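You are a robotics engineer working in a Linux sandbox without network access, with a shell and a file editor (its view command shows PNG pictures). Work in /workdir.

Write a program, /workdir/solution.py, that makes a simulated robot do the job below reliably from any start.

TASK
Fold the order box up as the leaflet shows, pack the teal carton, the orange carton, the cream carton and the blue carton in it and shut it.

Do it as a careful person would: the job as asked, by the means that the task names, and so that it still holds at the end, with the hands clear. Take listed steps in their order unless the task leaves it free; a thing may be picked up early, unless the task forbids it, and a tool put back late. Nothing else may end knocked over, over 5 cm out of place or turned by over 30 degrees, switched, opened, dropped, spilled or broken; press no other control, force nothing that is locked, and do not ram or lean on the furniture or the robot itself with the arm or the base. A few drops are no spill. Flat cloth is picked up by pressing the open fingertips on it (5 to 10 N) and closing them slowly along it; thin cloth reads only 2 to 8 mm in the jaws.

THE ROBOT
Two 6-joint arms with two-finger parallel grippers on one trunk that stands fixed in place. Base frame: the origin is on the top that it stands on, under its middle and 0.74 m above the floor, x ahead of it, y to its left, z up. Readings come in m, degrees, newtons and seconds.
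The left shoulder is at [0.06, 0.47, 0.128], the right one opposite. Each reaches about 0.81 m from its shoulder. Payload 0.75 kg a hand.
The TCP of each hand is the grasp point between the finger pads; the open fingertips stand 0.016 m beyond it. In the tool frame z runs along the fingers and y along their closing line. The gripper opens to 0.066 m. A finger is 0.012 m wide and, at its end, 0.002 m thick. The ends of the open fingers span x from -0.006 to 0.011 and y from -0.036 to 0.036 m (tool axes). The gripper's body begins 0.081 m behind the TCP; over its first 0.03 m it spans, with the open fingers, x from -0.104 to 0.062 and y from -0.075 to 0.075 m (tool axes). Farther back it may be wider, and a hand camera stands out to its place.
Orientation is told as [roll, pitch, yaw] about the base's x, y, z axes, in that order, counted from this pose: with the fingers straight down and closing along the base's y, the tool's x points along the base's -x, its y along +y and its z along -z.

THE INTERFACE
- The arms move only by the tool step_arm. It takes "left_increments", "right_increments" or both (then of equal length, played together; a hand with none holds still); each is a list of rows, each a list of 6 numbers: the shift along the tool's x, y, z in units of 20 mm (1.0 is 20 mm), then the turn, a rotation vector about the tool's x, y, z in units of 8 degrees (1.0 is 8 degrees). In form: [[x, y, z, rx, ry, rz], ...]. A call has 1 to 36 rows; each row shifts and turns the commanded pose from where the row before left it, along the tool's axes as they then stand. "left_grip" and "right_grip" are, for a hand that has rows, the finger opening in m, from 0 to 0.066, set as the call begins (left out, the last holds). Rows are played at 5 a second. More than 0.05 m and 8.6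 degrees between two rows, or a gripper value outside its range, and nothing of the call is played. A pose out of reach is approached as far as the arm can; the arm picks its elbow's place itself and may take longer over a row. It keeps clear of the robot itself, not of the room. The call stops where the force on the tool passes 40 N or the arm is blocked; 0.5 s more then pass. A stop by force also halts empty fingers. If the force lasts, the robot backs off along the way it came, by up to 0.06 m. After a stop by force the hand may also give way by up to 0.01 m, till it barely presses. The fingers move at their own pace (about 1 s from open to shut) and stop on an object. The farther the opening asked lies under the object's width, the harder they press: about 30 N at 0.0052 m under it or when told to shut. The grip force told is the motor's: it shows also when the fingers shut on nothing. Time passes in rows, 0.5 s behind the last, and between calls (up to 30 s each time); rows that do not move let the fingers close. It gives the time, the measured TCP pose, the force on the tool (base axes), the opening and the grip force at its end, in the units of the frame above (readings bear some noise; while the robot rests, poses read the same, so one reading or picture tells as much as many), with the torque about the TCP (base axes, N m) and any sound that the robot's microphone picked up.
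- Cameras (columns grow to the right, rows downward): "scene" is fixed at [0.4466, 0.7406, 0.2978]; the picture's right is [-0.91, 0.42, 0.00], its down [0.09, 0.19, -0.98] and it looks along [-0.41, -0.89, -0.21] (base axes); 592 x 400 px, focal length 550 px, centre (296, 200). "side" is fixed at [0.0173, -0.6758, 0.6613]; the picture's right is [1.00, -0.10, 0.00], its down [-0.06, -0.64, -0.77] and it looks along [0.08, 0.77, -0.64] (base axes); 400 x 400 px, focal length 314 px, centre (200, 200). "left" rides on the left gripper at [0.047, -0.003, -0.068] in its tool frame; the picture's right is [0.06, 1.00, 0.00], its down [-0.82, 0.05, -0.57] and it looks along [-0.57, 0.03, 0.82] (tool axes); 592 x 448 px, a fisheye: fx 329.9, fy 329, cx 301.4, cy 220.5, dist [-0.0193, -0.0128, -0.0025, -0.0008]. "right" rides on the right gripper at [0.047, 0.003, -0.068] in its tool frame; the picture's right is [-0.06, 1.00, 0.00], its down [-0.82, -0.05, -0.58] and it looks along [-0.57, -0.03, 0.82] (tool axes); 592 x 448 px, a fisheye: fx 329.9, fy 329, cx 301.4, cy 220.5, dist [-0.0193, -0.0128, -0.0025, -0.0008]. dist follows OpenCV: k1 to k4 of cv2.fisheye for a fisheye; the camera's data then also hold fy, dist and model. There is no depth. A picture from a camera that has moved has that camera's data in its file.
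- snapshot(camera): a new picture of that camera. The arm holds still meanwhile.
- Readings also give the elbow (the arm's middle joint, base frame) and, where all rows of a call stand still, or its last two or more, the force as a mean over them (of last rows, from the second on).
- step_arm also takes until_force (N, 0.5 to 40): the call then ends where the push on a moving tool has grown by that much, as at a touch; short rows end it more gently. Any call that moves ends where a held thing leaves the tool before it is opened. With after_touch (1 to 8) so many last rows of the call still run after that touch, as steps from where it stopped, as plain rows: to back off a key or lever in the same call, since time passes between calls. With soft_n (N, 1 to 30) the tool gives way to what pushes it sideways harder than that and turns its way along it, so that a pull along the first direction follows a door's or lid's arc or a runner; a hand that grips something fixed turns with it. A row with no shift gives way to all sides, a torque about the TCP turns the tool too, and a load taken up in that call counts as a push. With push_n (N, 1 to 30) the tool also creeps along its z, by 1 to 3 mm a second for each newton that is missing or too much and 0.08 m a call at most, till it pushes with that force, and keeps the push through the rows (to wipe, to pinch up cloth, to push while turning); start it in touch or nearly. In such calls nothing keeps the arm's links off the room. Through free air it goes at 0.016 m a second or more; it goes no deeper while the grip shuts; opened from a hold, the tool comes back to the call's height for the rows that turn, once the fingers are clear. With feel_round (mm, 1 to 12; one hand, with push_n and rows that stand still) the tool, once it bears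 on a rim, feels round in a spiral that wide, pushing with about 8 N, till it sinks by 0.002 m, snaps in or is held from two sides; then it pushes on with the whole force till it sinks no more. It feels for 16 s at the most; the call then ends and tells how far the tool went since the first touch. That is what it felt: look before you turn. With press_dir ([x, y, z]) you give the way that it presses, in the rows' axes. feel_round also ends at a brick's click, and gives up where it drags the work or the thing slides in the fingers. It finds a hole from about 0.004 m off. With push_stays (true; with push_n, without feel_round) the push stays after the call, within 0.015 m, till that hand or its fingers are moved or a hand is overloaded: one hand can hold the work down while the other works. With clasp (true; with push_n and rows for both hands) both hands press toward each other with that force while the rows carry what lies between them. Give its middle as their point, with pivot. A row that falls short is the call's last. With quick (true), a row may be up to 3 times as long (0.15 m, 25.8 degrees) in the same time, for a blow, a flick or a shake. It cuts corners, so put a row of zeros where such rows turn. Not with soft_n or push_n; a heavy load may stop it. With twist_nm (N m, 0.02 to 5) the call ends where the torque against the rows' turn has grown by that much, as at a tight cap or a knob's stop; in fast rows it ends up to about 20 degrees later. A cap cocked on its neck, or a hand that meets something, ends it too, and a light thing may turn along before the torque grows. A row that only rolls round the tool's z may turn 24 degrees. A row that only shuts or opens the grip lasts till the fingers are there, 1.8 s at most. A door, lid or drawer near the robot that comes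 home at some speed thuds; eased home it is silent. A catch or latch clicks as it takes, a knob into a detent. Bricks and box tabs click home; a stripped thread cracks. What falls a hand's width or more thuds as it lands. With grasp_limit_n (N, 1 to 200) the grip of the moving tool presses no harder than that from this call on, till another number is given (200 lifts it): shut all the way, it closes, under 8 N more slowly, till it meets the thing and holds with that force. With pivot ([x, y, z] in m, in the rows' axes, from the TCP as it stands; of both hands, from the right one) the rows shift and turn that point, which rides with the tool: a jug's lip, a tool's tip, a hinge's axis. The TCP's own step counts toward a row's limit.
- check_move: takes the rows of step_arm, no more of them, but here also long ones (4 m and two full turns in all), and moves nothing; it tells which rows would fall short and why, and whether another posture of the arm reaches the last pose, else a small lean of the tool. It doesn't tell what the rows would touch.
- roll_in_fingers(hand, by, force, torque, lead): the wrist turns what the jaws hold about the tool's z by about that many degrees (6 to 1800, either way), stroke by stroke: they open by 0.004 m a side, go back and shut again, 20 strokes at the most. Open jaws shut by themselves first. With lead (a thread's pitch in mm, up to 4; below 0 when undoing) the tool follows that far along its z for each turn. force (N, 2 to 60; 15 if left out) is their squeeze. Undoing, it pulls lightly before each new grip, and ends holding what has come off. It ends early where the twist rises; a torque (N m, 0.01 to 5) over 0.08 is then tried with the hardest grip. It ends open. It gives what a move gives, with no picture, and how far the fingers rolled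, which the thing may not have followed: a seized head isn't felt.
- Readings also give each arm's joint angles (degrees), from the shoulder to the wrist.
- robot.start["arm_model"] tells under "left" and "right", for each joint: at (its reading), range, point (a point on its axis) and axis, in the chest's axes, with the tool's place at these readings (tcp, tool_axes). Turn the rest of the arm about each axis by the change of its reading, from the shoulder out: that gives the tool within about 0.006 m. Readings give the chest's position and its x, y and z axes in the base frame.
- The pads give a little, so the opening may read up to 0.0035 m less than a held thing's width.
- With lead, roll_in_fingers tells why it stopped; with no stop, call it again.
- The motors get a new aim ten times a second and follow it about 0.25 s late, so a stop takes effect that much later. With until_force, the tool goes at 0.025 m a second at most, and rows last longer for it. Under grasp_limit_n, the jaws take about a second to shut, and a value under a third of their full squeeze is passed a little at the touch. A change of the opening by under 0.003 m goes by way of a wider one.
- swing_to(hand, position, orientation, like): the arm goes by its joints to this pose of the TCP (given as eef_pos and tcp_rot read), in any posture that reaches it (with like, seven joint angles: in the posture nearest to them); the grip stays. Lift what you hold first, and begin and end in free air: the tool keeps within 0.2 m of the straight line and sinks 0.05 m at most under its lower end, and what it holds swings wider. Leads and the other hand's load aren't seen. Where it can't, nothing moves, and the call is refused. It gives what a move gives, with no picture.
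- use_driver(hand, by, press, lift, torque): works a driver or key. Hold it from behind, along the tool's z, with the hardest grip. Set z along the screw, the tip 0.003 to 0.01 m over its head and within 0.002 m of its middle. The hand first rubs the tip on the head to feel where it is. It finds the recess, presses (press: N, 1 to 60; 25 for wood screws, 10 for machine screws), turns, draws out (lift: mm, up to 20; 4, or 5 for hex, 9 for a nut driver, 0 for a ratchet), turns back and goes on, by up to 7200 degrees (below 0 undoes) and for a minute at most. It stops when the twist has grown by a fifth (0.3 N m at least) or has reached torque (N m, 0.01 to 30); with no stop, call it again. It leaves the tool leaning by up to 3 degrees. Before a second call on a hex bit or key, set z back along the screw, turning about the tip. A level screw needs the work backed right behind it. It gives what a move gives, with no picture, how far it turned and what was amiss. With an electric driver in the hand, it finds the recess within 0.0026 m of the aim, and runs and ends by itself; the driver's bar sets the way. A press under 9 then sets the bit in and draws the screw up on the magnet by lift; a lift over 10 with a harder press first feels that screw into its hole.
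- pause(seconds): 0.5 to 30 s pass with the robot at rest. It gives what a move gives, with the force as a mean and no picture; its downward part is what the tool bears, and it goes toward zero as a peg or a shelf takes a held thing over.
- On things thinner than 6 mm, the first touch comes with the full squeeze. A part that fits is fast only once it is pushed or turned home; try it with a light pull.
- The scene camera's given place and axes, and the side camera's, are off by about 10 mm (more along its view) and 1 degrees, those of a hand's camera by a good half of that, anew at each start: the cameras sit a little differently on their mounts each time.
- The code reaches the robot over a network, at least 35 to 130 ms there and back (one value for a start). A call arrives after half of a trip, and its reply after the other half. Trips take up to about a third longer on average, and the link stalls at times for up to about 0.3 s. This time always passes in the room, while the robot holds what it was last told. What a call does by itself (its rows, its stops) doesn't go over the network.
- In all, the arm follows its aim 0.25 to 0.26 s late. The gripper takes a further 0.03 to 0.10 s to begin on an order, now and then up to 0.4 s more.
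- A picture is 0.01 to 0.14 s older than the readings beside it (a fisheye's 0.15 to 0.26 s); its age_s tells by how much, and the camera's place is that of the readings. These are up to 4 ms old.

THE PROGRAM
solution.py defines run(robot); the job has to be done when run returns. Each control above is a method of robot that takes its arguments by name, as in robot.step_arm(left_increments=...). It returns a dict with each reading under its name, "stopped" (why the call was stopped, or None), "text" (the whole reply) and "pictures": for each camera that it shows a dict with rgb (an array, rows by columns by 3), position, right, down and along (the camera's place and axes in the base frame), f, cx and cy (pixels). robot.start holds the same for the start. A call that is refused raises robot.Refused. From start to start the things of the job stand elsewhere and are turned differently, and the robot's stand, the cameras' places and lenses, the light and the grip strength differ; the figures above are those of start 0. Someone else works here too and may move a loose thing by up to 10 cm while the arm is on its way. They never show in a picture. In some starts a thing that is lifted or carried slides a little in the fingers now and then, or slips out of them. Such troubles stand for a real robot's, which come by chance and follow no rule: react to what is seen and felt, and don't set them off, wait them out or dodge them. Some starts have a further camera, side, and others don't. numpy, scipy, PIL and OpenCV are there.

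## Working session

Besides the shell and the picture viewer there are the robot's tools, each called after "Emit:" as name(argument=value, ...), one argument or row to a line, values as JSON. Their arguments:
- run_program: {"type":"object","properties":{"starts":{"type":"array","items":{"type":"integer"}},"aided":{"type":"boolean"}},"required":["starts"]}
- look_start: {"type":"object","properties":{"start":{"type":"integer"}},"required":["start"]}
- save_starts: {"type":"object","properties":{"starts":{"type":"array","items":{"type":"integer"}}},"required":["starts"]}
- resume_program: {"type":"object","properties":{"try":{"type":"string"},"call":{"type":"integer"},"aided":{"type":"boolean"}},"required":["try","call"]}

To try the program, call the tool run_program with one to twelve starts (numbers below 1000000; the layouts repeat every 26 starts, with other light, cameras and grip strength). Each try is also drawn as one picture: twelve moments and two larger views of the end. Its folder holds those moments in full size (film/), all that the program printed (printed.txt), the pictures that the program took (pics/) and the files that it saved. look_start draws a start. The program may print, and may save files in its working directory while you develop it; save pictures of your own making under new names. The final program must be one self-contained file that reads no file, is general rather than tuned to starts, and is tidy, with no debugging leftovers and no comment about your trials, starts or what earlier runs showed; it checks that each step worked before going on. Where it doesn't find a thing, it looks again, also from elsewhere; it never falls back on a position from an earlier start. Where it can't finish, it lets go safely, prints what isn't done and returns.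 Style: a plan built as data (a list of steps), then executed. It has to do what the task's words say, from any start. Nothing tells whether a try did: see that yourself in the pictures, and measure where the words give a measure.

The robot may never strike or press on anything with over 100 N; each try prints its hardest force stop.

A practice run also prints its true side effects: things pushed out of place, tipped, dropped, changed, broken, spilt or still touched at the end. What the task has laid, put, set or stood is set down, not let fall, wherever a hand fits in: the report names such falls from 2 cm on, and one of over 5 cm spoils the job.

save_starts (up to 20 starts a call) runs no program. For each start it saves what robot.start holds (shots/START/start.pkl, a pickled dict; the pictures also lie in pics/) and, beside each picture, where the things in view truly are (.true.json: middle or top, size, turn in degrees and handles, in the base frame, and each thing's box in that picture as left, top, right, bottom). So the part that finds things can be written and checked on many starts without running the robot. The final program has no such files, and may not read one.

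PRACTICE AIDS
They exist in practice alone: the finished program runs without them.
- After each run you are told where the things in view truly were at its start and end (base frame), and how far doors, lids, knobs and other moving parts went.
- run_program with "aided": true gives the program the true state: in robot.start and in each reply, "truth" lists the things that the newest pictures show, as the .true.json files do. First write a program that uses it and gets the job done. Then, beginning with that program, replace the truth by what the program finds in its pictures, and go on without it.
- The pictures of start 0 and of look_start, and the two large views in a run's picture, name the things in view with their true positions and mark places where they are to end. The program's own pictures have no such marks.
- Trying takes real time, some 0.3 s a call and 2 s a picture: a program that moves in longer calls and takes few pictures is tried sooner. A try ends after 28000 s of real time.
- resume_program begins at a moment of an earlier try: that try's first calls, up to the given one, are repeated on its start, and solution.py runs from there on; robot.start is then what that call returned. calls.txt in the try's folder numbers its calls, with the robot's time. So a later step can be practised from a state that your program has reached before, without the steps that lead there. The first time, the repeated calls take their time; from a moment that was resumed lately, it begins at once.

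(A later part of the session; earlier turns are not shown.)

```bash
cd /workdir; cat dev/p1_base.py dev/p2_arm.py dev/p3_box.py
```

```text
import collections
import copy
import itertools
import re

import numpy as np
import cv2
from scipy.ndimage import gaussian_filter, map_coordinates
from scipy.optimize import least_squares
from scipy.spatial import cKDTree
from scipy.spatial.transform import Rotation

HANDS = ("left", "right")
DOWN = np.diag([-1.0, 1.0, -1.0])
UP = np.array([0.0, 0.0, 1.0])
TIP = np.array([0.0038, 0.0, 0.016])  # middle of the fingertips, in the tool frame
OPEN = 0.066


class Trouble(Exception):
    """A step that cannot be finished."""


# ---------------------------------------------------------------- geometry

def turn(axis, angle):
    """Rotation matrix about a unit axis; the angle is in radians."""
    x, y, z = axis
    c, s = np.cos(angle), np.sin(angle)
    d = 1 - c
    return np.array([[c + x * x * d, x * y * d - z * s, x * z * d + y * s],
                     [x * y * d + z * s, c + y * y * d, y * z * d - x * s],
                     [x * z * d - y * s, y * z * d + x * s, c + z * z * d]])


def rot_x(degrees):
    return turn((1, 0, 0), np.radians(degrees))


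def rot_y(degrees):
    return turn((0, 1, 0), np.radians(degrees))


def rot_z(degrees):
    return turn((0, 0, 1), np.radians(degrees))


def exp_rot(vector):
    angle = np.sqrt(vector @ vector)
    return turn(vector / angle, angle) if angle > 1e-12 else np.eye(3)


def log_rot(matrix):
    skew = np.array([matrix[2, 1] - matrix[1, 2], matrix[0, 2] - matrix[2, 0], matrix[1, 0] - matrix[0, 1]]) / 2
    sine, cosine = np.sqrt(skew @ skew), (np.trace(matrix) - 1) / 2
    if cosine < -0.9:
        return Rotation.from_matrix(matrix).as_rotvec()
    return skew * (np.arctan2(sine, cosine) / sine if sine > 1e-12 else 1.0)


def nearest_rotation(matrix):
    u, _, v = np.linalg.svd(matrix)
    return u @ v


def wrap(degrees, period=360.0):
    return (degrees + period / 2) % period - period / 2


def hand_rot(heading, lean=0.0, spin=0.0):
    """Tool axes: the fingers lean from straight down toward the heading, then spin about themselves."""
    return rot_z(heading) @ rot_y(-lean) @ DOWN @ rot_z(spin)


class Pose:
    """A place p with axes R; as the aim of a hand, also the force that the hand is to exert there."""

    def __init__(self, p, R=np.eye(3), push=(0, 0, 0)):
        self.p, self.R, self.push = np.asarray(p, float), R, np.asarray(push, float)

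    def __matmul__(self, other):
        if isinstance(other, Pose):
            return Pose(self.p + self.R @ other.p, self.R @ other.R, self.R @ other.push)
        return np.asarray(other, float) @ self.R.T + self.p

    def inv(self):
        return Pose(-self.R.T @ self.p, self.R.T)

    def shifted(self, by):
        return Pose(self.p + by, self.R, self.push)

    def pressing(self, newtons):
        return Pose(self.p, self.R, -newtons * UP)

    def toward(self, other, part):
        return Pose(self.p + (other.p - self.p) * part, self.R @ exp_rot(log_rot(self.R.T @ other.R) * part),
                    self.push + (other.push - self.push) * part)

    def gap(self, other):
        """Distance in m and angle in degrees."""
        return np.linalg.norm(other.p - self.p), np.degrees(np.linalg.norm(log_rot(self.R.T @ other.R)))

    @property
    def yaw(self):
        return np.degrees(np.arctan2(self.R[1, 0], self.R[0, 0]))


def on_table(x, y, yaw):
    return Pose([x, y, 0.0], rot_z(yaw))


# ---------------------------------------------------------------- arms

JOINTS = [0, 1, 3, 4, 5, 6]  # the third reading is no joint
UPPER_ARM, FOREARM, HAND_LENGTH, CRANK = 0.3059, 0.3, 0.2, np.radians(11.24)


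class Arm:
    """One arm: its chain of joints, where it truly is for given readings, and how it trails its command."""

    def __init__(self, name, start):
        model, chest = start["arm_model"][name], np.array(start["chest position"])
        self.name = name
        self.at = np.radians(np.array(model["at"])[JOINTS])
        self.points = np.array(model["point"])[JOINTS] + chest
        self.axes = np.array(model["axis"])[JOINTS]
        self.axes /= np.linalg.norm(self.axes, axis=1)[:, None]
        self.limits = np.radians(np.array(model["range"])[JOINTS]) + np.radians([2.5, -2.5])
        self.rest = Pose(np.array(model["tcp"]) + chest, nearest_rotation(np.array(model["tool_axes"]).T))
        self.shoulder = self.chain(np.zeros(6))[2][1]
        side = 1 if name == "left" else -1
        self.nominal_mount = Pose([0.047, -0.003 * side, -0.068], rot_z(90 - 3.4 * side) @ rot_x(-35.1))
        self.errors = np.zeros(len(ERROR_SPREAD))
        self.trailing, self.load = [], np.zeros((0, 3))  # load: points round a thing in the hand
        self.friction, self.bias = FRICTION.copy(), np.zeros(6)
        self.way = np.zeros(6)
        self.read(start)
        self.resync()

    def chain(self, q):
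        """Tool pose, joint axes and joint points for joint angles q."""
        R, t, axes, points = np.eye(3), np.zeros(3), np.empty((6, 3)), np.empty((6, 3))
        for i in range(6):
            axes[i], points[i] = R @ self.axes[i], R @ self.points[i] + t
            R = R @ turn(self.axes[i], q[i] - self.at[i])
            t = points[i] - R @ self.points[i]
        return Pose(t, R) @ self.rest, axes, points

    def weight_torque(self, q):
        """Rough torque of the arm's own weight about each joint."""
        tool, axes, points = self.chain(q)
        masses = [(1.0, (points[1] + points[2]) / 2, 1), (0.8, (points[2] + points[4]) / 2, 3),
                  (0.9, (points[4] + tool.p) / 2 - 0.01 * tool.R[:, 0], 5)]
        torque = np.zeros(6)
        for mass, centre, last in masses:
            lever = centre - points[:last + 1]
            torque[:last + 1] += 9.8 * mass * (lever[:, 0] * axes[:last + 1, 1] - lever[:, 1] * axes[:last + 1, 0])
        return torque

    def deviation(self, torque, way, errors):
        """How far the true joint angles lie from their readings: offset, flex and play."""
        loaded = np.tanh(torque / PLAY_TORQUE)
        return errors[:6] + errors[12:18] * torque + errors[18:24] * (loaded - way * (1 - loaded ** 2))

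    def mount(self, errors=None):
        errors = self.errors if errors is None else errors
        return Pose(self.nominal_mount.p + errors[6:9], exp_rot(errors[9:12]) @ self.nominal_mount.R)

    def true_tool(self, q, way):
        return self.chain(q + self.deviation(self.weight_torque(q), way, self.errors))[0]

    def solve(self, tool, q):
        """Joint angles near q that put the chain's tool at a pose, and what is left over."""
        q = q.copy()
        for _ in range(40):
            now, axes, points = self.chain(q)
            miss = np.r_[tool.p - now.p, 0.2 * log_rot(tool.R @ now.R.T)]
            if np.abs(miss).max() < 2e-6:
                break
            jac = np.vstack([np.cross(axes, now.p - points).T, 0.2 * axes.T])
            step = np.linalg.solve(jac.T @ jac + 1e-6 * np.eye(6), jac.T @ miss)
            q += step * min(1.0, 0.3 / np.abs(step).max())
        return q, np.linalg.norm(miss)

    def joints_for(self, tip, q, way):
        """Readings at which the fingertips truly stand at a pose."""
        off = self.deviation(self.weight_torque(q), way, self.errors)
        true, miss = self.solve(tip @ Pose(-TIP), q + off)
        q = true - self.deviation(self.weight_torque(true), way, self.errors)
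        if miss > 1e-3 or np.any(q < self.limits[:, 0]) or np.any(q > self.limits[:, 1]):
            raise Trouble(f"the {self.name} arm does not reach {np.round(tip.p, 3)} (joints {np.degrees(q).round()})")
        return q

    def postures(self, P, R):
        """Rough joint angles along runs of fingertip places and axes, for the better wrist flip, and their margin in degrees."""
        sign, wrist = self.axes[0, 2], P + R @ (-TIP - [0, 0, HAND_LENGTH]) - self.shoulder
        bend = np.arccos(np.clip(((wrist ** 2).sum(axis=-1) - UPPER_ARM ** 2 - FOREARM ** 2) / (2 * UPPER_ARM * FOREARM), -1, 1))
        lift = (np.arctan2(np.hypot(wrist[..., 0], wrist[..., 1]), wrist[..., 2])
                - np.arctan2(FOREARM * np.sin(bend), UPPER_ARM + FOREARM * np.cos(bend)))
        heading = np.arctan2(wrist[..., 1], wrist[..., 0])
        c, s, C, S = (f(angle)[..., None] for angle in (heading, lift + bend) for f in (np.cos, np.sin))
        outward, y = c * R[..., 0, :] + s * R[..., 1, :], c * R[..., 1, :] - s * R[..., 0, :]
        x, z = C * outward - S * R[..., 2, :], S * outward + C * R[..., 2, :]
        q = np.stack([sign * heading, lift - CRANK, bend + CRANK, sign * np.arctan2(y[..., 2], x[..., 2]),
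                      np.arccos(np.clip(z[..., 2], -1, 1)), sign * np.arctan2(z[..., 1], -z[..., 0])], axis=-1)
        q = wrap(np.array([q, q * [1, 1, 1, 1, -1, 1] + np.pi * np.array([0, 0, 0, 1, 0, 1])]), 2 * np.pi)
        q[..., 1:, :] = q[..., :1, :] + np.cumsum(wrap(np.diff(q, axis=-2), 2 * np.pi), axis=-2)
        margin = np.minimum(q - self.limits[:, 0], self.limits[:, 1] - q).min(axis=-1)
        margin = np.degrees(np.minimum(margin, np.minimum(np.abs(q[..., 4]) - 0.22, bend / 2 - 0.1)).min(axis=-1))
        flipped = np.diff(np.minimum(margin, 25) - np.abs(q[..., 3]).max(axis=-1), axis=0)[0] > 0
        return np.where(flipped[..., None, None], q[1], q[0]), np.where(flipped, margin[1], margin[0])

    def joints_along(self, *tips):
        return self.postures(np.array([tip.p for tip in tips]), np.array([tip.R for tip in tips]))[0]

    def read(self, reply):
        name = self.name
        self.reading = Pose(reply[name + "_eef_pos"],
                            Rotation.from_euler("xyz", reply[name + "_tcp_rot"], degrees=True).as_matrix() @ DOWN)
        self.angles = reply[name + "_joint angles"]
        q = np.radians(np.array(self.angles)[JOINTS])
        self.q = (q + self.solve(self.reading, q)[0]) / 2
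        self.force = np.array(reply[name + "_wrist_force"])
        self.width = reply[name + "_grip_width"]
        self.squeeze = reply[name + "_grasp_force"]

    def resync(self):
        """Takes the measured pose as the commanded one."""
        self.command, self.q_command, self.q_goal = self.reading, self.q.copy(), self.q.copy()
        self.goal = self.tip

    @property
    def tip(self):
        return self.true_tool(self.q, self.way) @ Pose(TIP)

    @property
    def camera(self):
        return self.true_tool(self.q, self.way) @ self.mount()

    def effort(self, tip, q):
        """How far the soft joints have to be led on for the fingertips to exert their push."""
        _, axes, points = self.chain(q)
        return np.cross(axes, tip.p - points) @ tip.push / STIFFNESS

    def commands_for(self, tips):
        """Joint commands that lead the fingertips through poses, ahead by the friction and the sag."""
        q, way, anchor, plan = self.q_goal, self.way, self.q_goal + self.effort(self.goal, self.q_goal), []
        for tip in tips:
            q = self.joints_for(tip, q, way)
            led = q + self.effort(tip, q)
            moved = np.abs(led - anchor) > np.radians(0.12)
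            way, anchor = np.where(moved, np.sign(led - anchor), way), np.where(moved, led, anchor)
            plan.append((tip, q, way, led + self.friction * way - SAG * self.weight_torque(q) + self.bias))
        return plan

    def rows_to(self, q):
        """How many rows it takes to bring the command to these joint angles."""
        return int((self.command.gap(self.chain(q)[0]) / np.array([0.049, 8.5])).max()) + 1

    def learn_trailing(self):
        """Refits friction and bias from how far the arm came to rest behind its command in free air."""
        self.trailing.append((self.way.copy(), self.q_command - self.q + SAG * self.weight_torque(self.q)))
        way, behind = (np.array(column) for column in zip(*self.trailing))
        for i in range(6):
            rows = np.vstack([np.c_[way[:, i], np.ones(len(way))], np.diag([2.0, 1.0])])
            self.friction[i], self.bias[i] = np.linalg.lstsq(rows, np.r_[behind[:, i], 2 * FRICTION[i], 0], rcond=None)[0]


FRICTION = np.radians([0.33, 0.48, 0.5, 0.15, 0.15, 0.3])
SAG = np.radians([0.0, 0.08, 0.11, 0.3, 0.0, 0.0])  # per N m
STIFFNESS = np.array([95.0, 250.0, 240.0, 70.0, 80.0, 40.0])  # N m per radian
PLAY_TORQUE = np.array([0.3, 0.3, 0.3, 0.08, 0.1, 0.03])
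ERROR_SPREAD = np.r_[np.radians([1.0, 1.0, 1.0, 2.0, 2.0, 2.0]), [0.005] * 3, np.radians([0.7] * 3),
                     np.radians([0.01, 0.08, 0.15, 0.6, 0.5, 0.1]), np.radians([0.2, 0.05, 0.05, 0.3, 0.3, 0.3])]


class Rig:
    """Both arms, moved through true fingertip poses."""

    def __init__(self, robot):
        self.robot = robot
        self.arms = {name: Arm(name, robot.start) for name in HANDS}

    def take(self, reply):
        for arm in self.arms.values():
            arm.read(reply)
        return reply

    def move(self, paths, grip=None, pace=0.02, swing=6.0, wait=0, **options):
        """Leads each arm in paths through its list of poses, in step."""
        tips = {arm: [] for arm in paths}
        last = {arm: arm.goal for arm in paths}
        for i in range(max(len(path) for path in paths.values())):
            aims = {arm: path[min(i, len(path) - 1)] for arm, path in paths.items()}
            gaps = np.array([[*last[arm].gap(aims[arm]), np.linalg.norm(aims[arm].push - last[arm].push),
                              np.ptp(arm.joints_along(last[arm], aims[arm]), axis=0).max()] for arm in paths])
            count = max(1, int(np.ceil((gaps / [pace, swing, 6.5, 0.18]).max() - 1e-6)))
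            for arm in paths:
                tips[arm] += [last[arm].toward(aims[arm], k / count) for k in range(1, count + 1)]
            last = aims
        plans = {arm: arm.commands_for(tips[arm] + [last[arm]] * wait) for arm in paths}
        for first in range(0, len(next(iter(plans.values()))), 34):
            self.play({arm: plan[first:first + 34] for arm, plan in plans.items()}, grip or {}, options)

    def play(self, plans, grip, options):
        """Sends one call. A card that slips from between the fingers ends it early; the rest is then sent anew."""
        call, count = dict(options), max(arm.rows_to(plan[0][3]) for arm, plan in plans.items())
        for arm, plan in plans.items():
            first = arm.chain(plan[0][3])[0]
            aims = [arm.command.toward(first, k / count) for k in range(1, count)] + [arm.chain(row[3])[0] for row in plan]
            steps = [a.inv() @ b for a, b in zip([arm.command] + aims, aims)]
            call[arm.name + "_increments"] = [np.r_[step.p / 0.02, np.degrees(log_rot(step.R)) / 8].tolist() for step in steps]
            arm.command, (arm.goal, arm.q_goal, arm.way, arm.q_command) = aims[-1], plan[-1]
            if arm in grip:
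                call[arm.name + "_grip"] = float(grip[arm])
        reply = self.take(self.robot.step_arm(**call))
        slipped = re.search(r"row (\d+).*held thing left", reply["stopped"] or "")
        if slipped:
            rest = {arm: plan[min(max(int(slipped[1]) - count, 0), len(plan) - 1):] for arm, plan in plans.items()}
            for arm in self.arms.values():
                arm.command = arm.reading
                rest.setdefault(arm, [(arm.goal, arm.q_goal, arm.way, arm.q_command)] * max(map(len, rest.values())))
            return self.play(rest, grip, options)
        if reply["stopped"] or "out of reach" in reply["text"]:
            for arm in self.arms.values() if reply["stopped"] else plans:
                arm.resync()
            raise Trouble(f"a move was cut short: {reply['stopped'] or 'out of reach'}")
        for arm in plans:
            if np.abs(arm.q - arm.q_goal).max() > 0.2:
                arm.q_goal = arm.joints_for(arm.goal, arm.q, arm.way)

    def sync(self, arm):
        """Makes the commanded pose a known one. The arm has to be in free air."""
        aim = arm.chain(arm.q - SAG * arm.weight_torque(arm.q))[0]
        angles = Rotation.from_matrix(aim.R @ DOWN).as_euler("xyz", degrees=True)
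        self.take(self.robot.swing_to(hand=arm.name, position=aim.p.tolist(), orientation=angles.tolist(), like=list(arm.angles)))
        arm.resync()
        arm.command = aim

    def swing(self, arm, tip, q):
        """Goes through free air by the joints to a fingertip pose, in the posture nearest to q."""
        q = arm.joints_for(tip, q, arm.way)
        way = np.where(np.abs(q - arm.q) > 0.02, np.sign(q - arm.q), arm.way)
        command = q + arm.friction * way - SAG * arm.weight_torque(q) + arm.bias
        aim = arm.chain(command)[0]
        angles = Rotation.from_matrix(aim.R @ DOWN).as_euler("xyz", degrees=True)
        reply = self.take(self.robot.swing_to(hand=arm.name, position=aim.p.tolist(), orientation=angles.tolist(),
                                              like=np.insert(np.degrees(command), 2, 0).tolist()))
        if reply["stopped"] or np.abs(arm.q - q).max() > 0.2:
            for each in self.arms.values():
                each.resync()
            raise Trouble(f"the {arm.name} arm did not arrive")
        arm.goal, arm.q_goal, arm.way, arm.command, arm.q_command = tip, q, way, aim, command

    def picture(self, camera):
        return self.robot.snapshot(camera=camera)["pictures"][camera]


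# ---------------------------------------------------------------- the box
# Box frame: the origin lies under the middle of the floor, u (x) runs to the box's right, v (y) toward its lid.

CARD = 0.003
HALF_WIDTH, HALF_DEPTH, WALL = 0.0965, 0.0715, 0.048


def mirrored(half):
    return half + [(-u, v) for u, v in half[::-1]]


def make_panels():
    """name: (parent, point on the crease, axis that folds it up, outline counter-clockwise), lying flat, in m."""
    panels = {
        "floor": (None, (0, 71.5), (-1, 0), mirrored([(96.5, -71.5), (96.5, 71.5)])),
        "front": ("floor", (0, -71.5), (-1, 0), mirrored([(97, -119.6), (97, -71.5)])),
        "top": ("front", (0, -119.6), (-1, 0), mirrored([(94.3, -126.6), (94.3, -119.6)])),
        "inner": ("top", (0, -126.6), (-1, 0), mirrored(
            [(37, -172.6), (38, -175.8), (69, -175.8), (70, -172.6), (90.8, -172.6), (94, -126.6)])),
        "back": ("floor", (0, 71.5), (1, 0), mirrored([(96.5, 71.5), (96.5, 119.6)])),
        "lid": ("back", (0, 119.6), (1, 0), mirrored([(92.2, 119.6), (92.2, 252.7)])),
        "flap": ("lid", (0, 252.7), (1, 0), mirrored([(86.8, 252.7), (75.5, 292.3)])),
    }
    right = {
        "side": ("floor", (96.5, 0), (0, -1), [(96.5, -68.3), (144.5, -68.3), (144.5, 68.3), (96.5, 68.3)]),
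        "front ear": ("side", (0, -68.3), (-1, 0),
                      [(99.8, -128.4), (132.5, -128.4), (142.6, -108.3), (142.6, -68.3), (99.8, -68.3)]),
        "back ear": ("side", (0, 68.3), (1, 0),
                     [(99.6, 68.3), (142.6, 68.3), (142.6, 104), (132.4, 123.8), (99.6, 123.8)]),
        "wing": ("lid", (92.2, 0), (0, -1),
                 [(92.2, 126), (100, 127.5), (108, 133), (120, 146), (132, 169.5), (132, 230), (92.2, 245.8)]),
    }
    for name, (parent, point, axis, outline) in right.items():
        for side, sign in (("right ", 1), ("left ", -1)):
            panels[side + name] = (side + parent if parent == "side" else parent, (point[0] * sign, point[1]),
                                   (axis[0], axis[1] * sign), [(u * sign, v) for u, v in outline[::sign]])
    return {name: (parent, np.r_[np.array(point) / 1000, CARD / 2], np.r_[axis, 0.0], np.array(outline) / 1000)
            for name, (parent, point, axis, outline) in panels.items()}


PANELS = make_panels()
SLOTS = [np.array([(a, -67), (a, -62.7), (b, -62.7), (b, -67)]) / 1000 for a, b in ((35.8, 71.5), (-71.5, -35.8))]


def panel_poses(angles):
    """Where each panel's flat outline goes when the creases stand at these angles (degrees; 0 if left out).

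    The floor's angle is that by which the box tips over its back crease."""
    poses = {}
    for name, (parent, point, axis, _) in PANELS.items():
        R = turn(axis, np.radians(angles.get(name, 0.0)))
        poses[name] = (poses[parent] if parent else Pose([0, 0, 0])) @ Pose(point - R @ point, R)
    return poses


def cut_edges():
    """Points along the cut edges: panel number, place on the flat sheet, outward normal."""
    rows = []
    for number, (name, (parent, point, axis, outline)) in enumerate(PANELS.items()):
        creases = [(point, axis)] * bool(parent) + [(p, a) for up, p, a, _ in PANELS.values() if up == name]
        for ring in [outline] + (SLOTS if name == "floor" else []):
            for a, b in zip(ring, np.roll(ring, -1, axis=0)):
                length = np.linalg.norm(b - a)
                along = (b - a) / length
                if any(abs((a - p[:2]) @ [x[1], -x[0]]) + abs((b - p[:2]) @ [x[1], -x[0]]) < 1e-4 for p, x in creases):
                    continue
                rows += [(number, *(a + along * t), along[1], -along[0]) for t in np.arange(0.003, length - 0.002, 0.003)]
    rows = np.array(rows)
    return rows[:, 0].astype(int), rows[:, 1:3], rows[:, 3:5]


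EDGE_PANEL, EDGE_PLACE, EDGE_NORMAL = cut_edges()


# The cartons: length, width and height, and the place of each in the box.
CARTONS = {"teal": (0.058, 0.042, 0.02), "orange": (0.062, 0.04, 0.018), "cream": (0.05, 0.036, 0.018), "blue": (0.054, 0.04, 0.02)}
PLACES = {"teal": (-0.036, -0.019), "orange": (0.036, -0.02), "cream": (-0.034, 0.028), "blue": (0.034, 0.029)}
```

```bash
cd /workdir; cat dev/p4_vision.py dev/p5_room.py
```

```text
# ---------------------------------------------------------------- seeing

class View:
    """A picture of a hand camera, with the readings of its arm."""

    def __init__(self, picture, arm):
        self.arm, self.q, self.way, self.width = arm, arm.q.copy(), arm.way.copy(), arm.width
        self.torque = arm.weight_torque(self.q)
        self.rgb = np.asarray(picture["rgb"]).astype(np.float32)
        self.focal, self.centre = np.array([picture["f"], picture["fy"]]), np.array([picture["cx"], picture["cy"]])
        self.dist = np.asarray(picture["dist"], float)
        self.grey = gaussian_filter(self.rgb.mean(axis=2), 0.6)
        self.white = float(np.percentile(self.rgb.min(axis=2), 92))
        dark = gaussian_filter(self.rgb.max(axis=2), 1.0) < max(45.0, 0.36 * self.white)
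        dark = cv2.morphologyEx(dark.astype(np.uint8), cv2.MORPH_OPEN, np.ones((15, 15), np.uint8))
        self.blocked = cv2.dilate(dark, np.ones((11, 11), np.uint8))  # by the fingers or the lens's rim

    def camera(self, errors=None):
        arm = self.arm
        errors = arm.errors if errors is None else errors
        return arm.chain(self.q + arm.deviation(self.torque, self.way, errors))[0] @ arm.mount(errors)

    def pixels(self, points):
        """Pixels of points in the camera's frame."""
        off = np.hypot(points[..., 0], points[..., 1]) + 1e-12
        angle = np.arctan2(off, points[..., 2])
        square, k = np.minimum(angle, 1.2) ** 2, self.dist
        radius = angle * (1 + square * (k[0] + square * (k[1] + square * (k[2] + square * k[3]))))
        return self.centre + self.focal * points[..., :2] * (radius / off)[..., None]

    def rays(self, pixels):
        lens = np.array([[self.focal[0], 0, self.centre[0]], [0, self.focal[1], self.centre[1]], [0, 0, 1]])
        flat = cv2.fisheye.undistortPoints(np.asarray(pixels, float).reshape(-1, 1, 2), lens, self.dist).reshape(-1, 2)
        return np.c_[flat, np.ones(len(flat))]

    @staticmethod
    def sample(image, pixels, outside=np.nan, order=1):
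        return map_coordinates(image, [pixels[..., 1], pixels[..., 0]], order=order, cval=outside)

    def from_above(self, grid):
        """Colours seen at the places of a grid in the base frame, and where there is a free view."""
        pixels = self.pixels(self.camera().inv() @ grid).astype(np.float32)
        colours = cv2.remap(self.rgb, pixels[..., 0], pixels[..., 1], cv2.INTER_LINEAR)
        return colours, self.sample(self.blocked, pixels, outside=1, order=0) == 0


def finger_corners(view, side):
    """The two corners of one open fingertip (side -1: at the picture's left), in pixels."""
    light = gaussian_filter(view.rgb.max(axis=2), 0.7)
    roll = rot_z(3.4 if view.arm.name == "left" else -3.4)[:2, :2]
    shape = np.array([[60 * side, 26], [0, 0], [-4 * side, 29], [20 * side, 88]]) @ roll.T

    def along_edges(shape):
        rows = []
        for i in range(3):
            length = np.linalg.norm(shape[i + 1] - shape[i])
            way = (shape[i + 1] - shape[i]) / length
            rows += [(*(shape[i] + way * t), -side * way[1], side * way[0], i) for t in np.arange(5, length - 4, 2.0)]
        rows = np.array(rows)
        return rows[:, :2], rows[:, 2:4], rows[:, 4]

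    points, normals, _ = along_edges(shape)
    shifts = np.stack(np.meshgrid(np.arange(-60, 61, 2) + 301 + side * 118, np.arange(96, 230, 2)), -1).reshape(-1, 1, 2)
    outer, inner = (np.log(view.sample(light, shifts + points + k * normals, 0) + 15) for k in (3, -3))
    score = np.minimum(outer - inner, 0.6).mean(axis=1)
    if score.max() < 0.45:
        return None
    shape = shape + shifts[score.argmax(), 0]
    reach = np.arange(-6, 6.1, 0.25)
    for _ in range(2):
        points, normals, edge = along_edges(shape)
        profile = view.sample(light, points[:, None] + normals[:, None] * reach[:, None], 0)
        found = points + normals * reach[2:-2][(profile[:, 4:] - profile[:, :-4]).argmax(axis=1)][:, None]
        lines = [cv2.fitLine(found[edge == i].astype(np.float32), cv2.DIST_HUBER, 0.3, 0.01, 0.01).ravel() for i in range(3)]
        for i, (a, b) in enumerate(zip(lines, lines[1:]), 1):
            shape[i] = a[2:] + a[:2] * np.linalg.lstsq(np.array([a[:2], -b[:2]]).T, b[2:] - a[2:], rcond=None)[0][0]
        for i, line in ((0, lines[0]), (3, lines[2])):
            shape[i] = line[2:] + line[:2] * ((shape[i] - line[2:]) @ line[:2])
    return shape[1:3]


def fingertips_in_camera(view):
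    """The middle of the open fingertips in the camera's frame, or None."""
    corners = [finger_corners(view, side) for side in (-1, 1)]
    if corners[0] is None or corners[1] is None:
        return None
    across, middles = view.arm.nominal_mount.R[1] * view.width, []
    for a, b in zip(view.rays(corners[0]), view.rays(corners[1])):
        depth = np.linalg.lstsq(np.array([-a, b]).T, across, rcond=None)[0]
        middles.append((a * depth[0] + b * depth[1]) / 2)
    return np.mean(middles, axis=0) if abs(np.linalg.norm(middles[0] - middles[1]) - 0.0104) < 0.001 else None


def find_blank(views):
    """Rough pose of the flat blank: where its outline best covers what is white on the table."""
    cell = 0.004
    xs, ys = np.arange(-0.45, 0.75, cell), np.arange(-0.6, 0.6, cell)
    grid = np.stack([*np.meshgrid(xs, ys), np.full((len(ys), len(xs)), CARD)], -1)
    votes = np.zeros(grid.shape[:2], np.float32)
    for view in views:
        colours, free = view.from_above(grid)
        least = colours.min(axis=2)
        near = np.linalg.norm(grid - view.camera().p, axis=2) < 0.7
        white = np.percentile(least[free & near], 93)
        votes += (free & near) * np.where((least > 0.68 * white) & (least > 0.75 * colours.max(axis=2)), 1, -1)
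    votes, best, half = np.clip(votes, -1, 1).astype(np.float32), (-np.inf, None), 82
    for yaw in np.arange(-180, 180, 3.0):
        mask = np.zeros((2 * half + 1,) * 2, np.uint8)
        for *_, outline in PANELS.values():
            cv2.fillPoly(mask, [np.round((outline @ rot_z(yaw)[:2, :2].T / cell + half) * 8).astype(np.int32)], 1, shift=3)
        template = 2.0 * mask - cv2.dilate(mask, np.ones((13, 13), np.uint8))
        score = cv2.matchTemplate(votes, template.astype(np.float32), cv2.TM_CCORR) / np.abs(template).sum()
        row, column = np.unravel_index(score.argmax(), score.shape)
        if score.max() > best[0]:
            best = (score.max(), on_table(xs[column + half], ys[row + half], yaw))
    return best[1] if best[0] > 0.4 else None


def fit_flat(view, box, searches=(24, 14, 8, 4, 3)):
    """Pose of the camera in the frame of the flat blank and its information matrix; None if the edges do not fit."""
    points = np.c_[EDGE_PLACE, np.full(len(EDGE_PLACE), CARD)]
    outward = np.c_[EDGE_NORMAL, np.zeros(len(points))]
    along = np.cross(UP, outward)
    camera = box.inv() @ view.camera()
    for search in searches:
        seen = camera.inv()
        pixels = view.pixels(seen @ points)
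        normal = (view.pixels(seen @ (points + along * 1e-4)) - pixels)[:, ::-1] * [1, -1]
        normal *= np.sign(((view.pixels(seen @ (points + outward * 1e-4)) - pixels) * normal).sum(axis=1))[:, None]
        normal /= np.linalg.norm(normal, axis=1)[:, None] + 1e-12
        reach = np.arange(-search - 1, search + 1.1, 0.25)
        profile = view.sample(view.grey, pixels[:, None] + normal[:, None] * reach[:, None])
        drop = np.nan_to_num(profile[:, :-8] - profile[:, 8:])
        best = drop.argmax(axis=1)
        found = pixels + normal * reach[4:-4][best][:, None]
        free = view.sample(view.blocked, pixels, outside=1, order=0) == 0
        use = free & (view.sample(view.blocked, found, outside=1, order=0) == 0) & (drop.max(axis=1) > 0.08 * view.white)
        use &= (best > 0) & (best < drop.shape[1] - 1)
        if use.sum() < 60:
            return None

        def nudged(x):
            return Pose(camera.p + x[:3], exp_rot(x[3:]) @ camera.R)

        def misses(x):
            return np.r_[((view.pixels(nudged(x).inv() @ points[use]) - found[use]) * normal[use]).sum(axis=1),
                         x * search * [20, 20, 20, 5, 5, 5]]

        fit = least_squares(misses, np.zeros(6), loss="cauchy", f_scale=search * 0.15, x_scale=0.01, max_nfev=15)
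        camera = nudged(fit.x)
    view.share = (np.abs(fit.fun[:-6]) < 0.8).sum() / free.sum()
    return (camera, fit.jac.T @ fit.jac) if view.share > 0.55 else None


def calibrate(arms, sightings, tips, boxes):
    """Fits the arms' errors and the poses of the blank to sightings: (view, number of the pose, camera, information)."""
    count = len(ERROR_SPREAD)
    floor = np.diag(np.r_[[0.0005] * 3, np.radians([0.12] * 3)] ** 2)
    weights = [np.linalg.cholesky(np.linalg.inv(0.5 * np.linalg.inv(info) + floor)).T for *_, info in sightings]

    def unpack(x):
        errors = {arm: x[i * count:(i + 1) * count] * ERROR_SPREAD for i, arm in enumerate(arms)}
        moves = x[len(arms) * count:].reshape(-1, 3)
        return errors, [on_table(*(np.r_[box.p[:2], box.yaw] + move * [0.01, 0.01, 2])) for box, move in zip(boxes, moves)]

    def misses(x):
        errors, poses = unpack(x)
        rows = [x[:len(arms) * count]]
        for (view, number, camera, _), weight in zip(sightings, weights):
            model = poses[number].inv() @ view.camera(errors[view.arm])
            rows.append(weight @ np.r_[model.p - camera.p, log_rot(model.R @ camera.R.T)])
        rows += [(arm.mount(errors[arm]) @ tips[arm] - TIP - [0, 0, 0.0003]) / 0.0004 for arm in arms if arm in tips]
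        return np.concatenate(rows)

    first = np.r_[np.concatenate([arm.errors / ERROR_SPREAD for arm in arms]), np.zeros(3 * len(boxes))]
    fit = least_squares(misses, first, loss="soft_l1", f_scale=2.0, max_nfev=8, diff_step=None)
    errors, poses = unpack(fit.x)
    for arm in arms:
        arm.errors = errors[arm]
        arm.goal = arm.true_tool(arm.q_goal, arm.way) @ Pose(TIP)
    return poses, fit.fun[len(arms) * count:][:6 * len(sightings)].reshape(-1, 6)



# ---------------------------------------------------------------- room to move

def shell(low, high, heights, top_low=None, top_high=None):
    """Points on a tapered block of the hand; mm, across the fingertip frame and up from the fingertips."""
    sizes = np.r_[np.subtract(high, low), heights[1] - heights[0]]
    parts = np.stack(np.meshgrid(*(np.linspace(0, 1, int(size / 19) + 2) for size in sizes)), axis=-1).reshape(-1, 3)
    parts = parts[(parts % 1 == 0).any(axis=1)]
    a, b = (foot + np.subtract(top or foot, foot) * parts[:, 2:] for foot, top in ((low, top_low), (high, top_high)))
    return np.c_[a + (b - a) * parts[:, :2], -heights[0] - sizes[2] * parts[:, 2]] / 1000


FINGER = np.vstack([shell((-8, 0.5), (7, 4.5), (7, 65), (-32, 6), (23, 27)), shell((-32, 6), (23, 27), (77, 90), (-22, 8), (15, 27))])
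BODY = np.vstack([shell((-30, -75), (16, 75), (90, 117)), shell((-45, -16), (28, 16), (132, 150)),
                  shell((-127, -27), (-45, 27), (110, 157)), shell((15, -11), (60, 11), (80, 110)),
                  [(0.04 * np.cos(a), 0.04 * np.sin(a), -h) for a in np.arange(0, 6.2, 0.63) for h in np.arange(0.165, 0.25, 0.02)]])
FINGERS = 2 * len(FINGER)
MAST = [((0, 0, 0), (0, 0, 0.08), 0.046), ((0, 0, 0.09), (-0.2, 0, 0.59), 0.022)]
FEET = [(Pose([0.06, 0.4425 * side, 0]), np.array([-0.117, -0.101, -1]), np.array([0.117, 0.101, 0.1])) for side in (1, -1)]
ROOMY, TIGHT = 0.02, 0.004


def hand_points(width):
    """Points on the fingers, then on the hand's body, in the fingertip frame."""
    finger = FINGER + [0, width / 2, 0]
    return np.vstack([finger, finger * [1, -1, 1], BODY])


def arm_points(arm, q, tip, width):
    _, axes, joints = arm.chain(q)
    ring = 0.033 * np.array([turn(axes[3], angle) @ axes[2] for angle in np.arange(0, 6, 0.7)])
    return np.vstack([tip @ hand_points(width), tip @ arm.load, (np.linspace(joints[2], joints[4], 16)[:, None] + ring).reshape(-1, 3)])


def gaps_to_rod(points, a, b, radius):
    along, off = np.subtract(b, a), points - a
    return np.linalg.norm(off - np.clip(off @ along / (along @ along), 0, 1)[..., None] * along, axis=-1) - radius


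def gaps_to_block(points, pose, low, high):
    inside = (points - pose.p) @ pose.R
    off = np.maximum(np.maximum(low - inside, inside - high), 0)
    return np.sqrt(np.einsum("...i,...i", off, off))


def gap_between(points, others):
    return min(cKDTree(others).query(points, distance_upper_bound=2 * ROOMY)[0].min(), 2 * ROOMY)


def panel_blocks(box, angles):
    return {name: (box @ pose, np.r_[PANELS[name][3].min(axis=0), 0], np.r_[PANELS[name][3].max(axis=0), CARD])
            for name, pose in panel_poses(angles).items()}


def box_points(angles):
    """Points round all panels, in the box frame."""
    return np.vstack([pose @ np.linspace([*a, CARD / 2], [*b, CARD / 2], int(np.linalg.norm(b - a) / 0.025) + 1, endpoint=False)
                      for name, pose in panel_poses(angles).items() for a, b in zip(PANELS[name][3], np.roll(PANELS[name][3], -1, 0))])


class Room:
    """The distance from any place to what stands round the box, and the stretch of x in which the table is."""
    CELL, LOW, HIGH = 0.004, np.array([-0.34, -0.62, 0.0]), np.array([0.7, 0.62, 0.32])

    def __init__(self, blocks, table):
        self.blocks, self.table = blocks, table
        grid = np.stack(np.meshgrid(*(np.arange(a, b, self.CELL, dtype=np.float32) for a, b in zip(self.LOW, self.HIGH)), indexing="ij"), -1)
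        self.field = np.empty(grid.shape[:3], np.float32)
        for field, points in zip(self.field, grid):
            mast = [np.where(points[..., 2] > 0.014, gaps_to_rod(points, *rod), 1) for rod in MAST]  # flat card slides under it
            field[:] = np.min(mast + [gaps_to_block(points, *foot) for foot in FEET]
                              + [2 * gaps_to_block(points, *block) for block in blocks], axis=0)

    def gaps(self, points, frame=Pose([0, 0, 0])):
        """Distances at points that are given in a frame."""
        cells = points.reshape(-1, 3) @ np.float32(frame.R.T / self.CELL) + np.float32((frame.p - self.LOW) / self.CELL + 0.5)
        return self.field.take(np.ravel_multi_index(cells.astype(int).T, self.field.shape, mode="clip")).reshape(points.shape[:-1])

    def for_box(self, box, points, borne):
        """Room round the box's points; 0 unless the table bears certain others."""
        x = (box @ borne)[:, 0]
        return self.gaps(points, box).min() if self.table[0] < x.min() and x.max() < self.table[1] else 0.0


class Reach:
    """One way for a hand to do a job: the fingertip poses that mark it (box frame), the opening and a style."""

    def __init__(self, poses, width, cost=0.0, **style):
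        self.poses, self.width, self.cost = poses, width, cost
        self.__dict__.update(style)


class Ways:
    """The reaches that keep clear of the box, which passes through states meanwhile. The fingers may touch some panels.

    A help is given since a certain pose of the working hand."""

    def __init__(self, angles, reaches, states, touched, since=0):
        self.since = since
        P, R = (np.array([[getattr(pose, part) for pose in reach.poses] for reach in reaches]) for part in "pR")
        points = np.array([hand_points(reach.width) for reach in reaches])[:, None] @ R.swapaxes(2, 3) + P[:, :, None]
        room = np.minimum(ROOMY, points[:, :, FINGERS:, 2].min(axis=(1, 2)))
        for i, state in enumerate(states):
            for name, block in panel_blocks(Pose([0, 0, 0]), {**angles, **state}).items():
                gaps = gaps_to_block(points[:, min(i, P.shape[1] - 1)], *block)
                room = np.minimum(room, 2 * gaps[:, FINGERS:].min(axis=1))
                if name not in touched:
                    room = np.minimum(room, 4 * gaps[:, :FINGERS].min(axis=1))
        keep = room > TIGHT
        self.reaches, self.room, self.P, self.R = [r for r, k in zip(reaches, keep) if k], room[keep], P[keep], R[keep]
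        self.points, self.cost = points[keep].astype(np.float32), np.array([reach.cost for reach in self.reaches])

    def rate(self, arm, box, room, wanted=True):
        """The least room of each reach, in m; a degree to a joint's limit counts as a millimetre."""
        least = np.where(wanted, self.room, 0)
        use = least > TIGHT
        least[use] = np.minimum(least[use], arm.postures(box @ self.P[use], box.R @ self.R[use])[1] / 1000)
        use = least > TIGHT
        least[use] = np.minimum(least[use], room.gaps(self.points[use], box).min(axis=(1, 2), initial=1))
        return least

    def take(self, number, arm, box):
        """A reach as an arm would do it; None if the robot's own guard round its feet would stop it."""
        reach = copy.copy(self.reaches[number])
        reach.arm, tips = arm, [box @ pose for pose in reach.poses]
        reach.q = arm.joints_along(*tips)
        reach.points = [arm_points(arm, q, tip, reach.width) for q, tip in zip(reach.q, tips)]
        as_read = np.vstack([arm.chain(q - arm.errors[:6])[0] @ (TIP + hand_points(reach.width)) for q in reach.q])
        return reach if min(gaps_to_block(as_read, *foot).min() for foot in FEET) > 0.002 else None


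class Task:
    """The ways of a working hand, and those of the other hand for each help that it gives, for the box with certain angles."""

    def __init__(self, angles, work, *helps, borne=(), hands=HANDS):
        self.work, self.helps, self.hands, self.apart = Ways(angles, *work), [Ways(angles, *ways) for ways in helps], hands, {}
        self.swept = np.unique(np.vstack([box_points({**angles, **state}) for state in work[1]]).round(4), axis=0).astype(np.float32)
        self.borne = np.array([(u, v, 0) for u, v in [*borne, *itertools.product((-0.08, 0.08), (-0.055, 0.055))]])

    def room_between(self, number, ways):
        """Room between one working reach and each helping one."""
        if (number, ways) not in self.apart:
            tree = cKDTree(self.work.points[number, ways.since:].reshape(-1, 3))
            self.apart[number, ways] = 1.5 * (tree.query(ways.points[:, :3], distance_upper_bound=0.022)[0].min(axis=(1, 2)) - 0.008)
        return self.apart[number, ways]

    def options(self, arms, box, room, fussy, count):
        """Some of the best choices: (merit, room, working arm, its reach's number, other arm, its best numbers for each help)."""
        found = []
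        for arm, other in (arms, arms[::-1]):
            works = self.work.rate(arm, box, room, arm.name in self.hands)
            numbers = [i for i in np.argsort(fussy * self.work.cost - works) if works[i] > TIGHT][:count]
            rates = [ways.rate(other, box, room, np.any([self.room_between(i, ways) > TIGHT for i in numbers], axis=0))
                     for ways in self.helps if numbers]
            for i in numbers:
                least, cost, ranks = works[i], self.work.cost[i], []
                for ways, rate in zip(self.helps, rates):
                    rooms = np.minimum(np.minimum(rate, self.room_between(i, ways)), works[i])
                    order = np.argsort(np.where(rooms > TIGHT, fussy * ways.cost - rooms, 1))[:count]
                    least, cost = min(least, rooms[order[0]]), cost + ways.cost[order[0]]
                    ranks.append(order[rooms[order] > TIGHT])
                if least > TIGHT:
                    found.append((least - fussy * cost, least, arm, i, other, ranks))
        return sorted(found, key=lambda choice: -choice[0])

    def room_at(self, arms, box, room):
        """How much room the task has with the box at a place."""
        round_box = room.for_box(box, self.swept, self.borne)
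        found = round_box > TIGHT and self.options(arms, box, room, 0.25, 4)
        return min(found[0][1], round_box) if found else 0.0

    def choose(self, arms, box, room):
        """The working reach and the helping ones."""
        for _, least, arm, i, other, ranks in self.options(arms, box, room, 1.0, 12):
            chosen = [self.work.take(i, arm, box)]
            for ways, numbers in zip(self.helps, ranks):
                helps = (ways.take(j, other, box) for j in numbers if chosen[0])
                chosen.append(next((reach for reach in helps if reach and
                                    gap_between(np.vstack(chosen[0].points[ways.since:]), np.vstack(reach.points)) > 0.01), None))
            if all(chosen):
                chosen[0].room = least
                return chosen
        raise Trouble("there is no room for the hands")


# The box has to be moved about for the hands to get at it. Its stations lie on a grid of x, y and yaw; costs are in seconds.
STATIONS = np.arange(-0.06, 0.39, 0.02), np.arange(-0.28, 0.29, 0.02), np.arange(-180.0, 180, 10)
NEIGHBOURS = [(step, 0.5 * np.linalg.norm(step)) for step in itertools.product((-1, 0, 1), repeat=3) if any(step)]
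MOVE_COST = 14.0


def station(cell):
    return on_table(*(axis[i] for axis, i in zip(STATIONS, cell)))


def cell_of(box):
    (xs, ys, yaws), (x, y, _) = STATIONS, box.p
    return np.abs(xs[1:-1] - x).argmin() + 1, np.abs(ys[1:-1] - y).argmin() + 1, np.abs(wrap(yaws - box.yaw)).argmin()


def over_stations(measure):
    shape = [len(axis) for axis in STATIONS]
    values = np.zeros(shape)
    values[1:-1, 1:-1] = np.reshape([measure(station((i + 1, j + 1, k))) for i, j, k in np.ndindex(*np.add(shape, [-2, -2, 0]))],
                                    np.add(shape, [-2, -2, 0]))
    return values


def cramp_cost(room):
    return np.where(room > TIGHT, 70 * (1 - np.minimum(room / ROOMY, 1)) ** 2, np.inf)


class Chart:
    """Where to have the box for a task, so that it and all later ones cost the least."""

    def __init__(self, task, angles, arms, room, later):
        self.task, self.later = task, later
        self.points, self.borne = box_points(angles).astype(np.float32), task.borne[-4:]
        self.there = cramp_cost(over_stations(lambda box: task.room_at(arms, box, room))) + later
        self.toll = np.interp(over_stations(lambda box: room.for_box(box, self.points, self.borne)), [0, 0.005, 0.012, 0.024], [400, 30, 1, 0])
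        self.toll[[0, -1]] = self.toll[:, [0, -1]] = np.inf
        self.effort = 1 if angles["left side"] > 50 else 3  # the flat blank is harder to move
        self.moving, before = self.there, None
        while not np.array_equal(self.moving, before):
            before = self.moving
            via = np.min([np.roll(before, step, (0, 1, 2)) + self.effort * price for step, price in NEIGHBOURS], axis=0)
            self.moving = np.minimum(self.there, via + self.toll)
        self.total = np.minimum(self.there, self.moving + self.effort * MOVE_COST)

    def route(self, box):
        """The stations that lead from the box's place to the best one."""
        cells = [cell_of(box)]
        while self.moving[cells[-1]] < self.there[cells[-1]]:
            options = [(tuple(np.add(cells[-1], step) % self.there.shape), price) for step, price in NEIGHBOURS]
            cells.append(min(options, key=lambda option: self.moving[option[0]] + self.effort * option[1])[0])
        return [station(cell) for cell in cells[1:] or cells]
```

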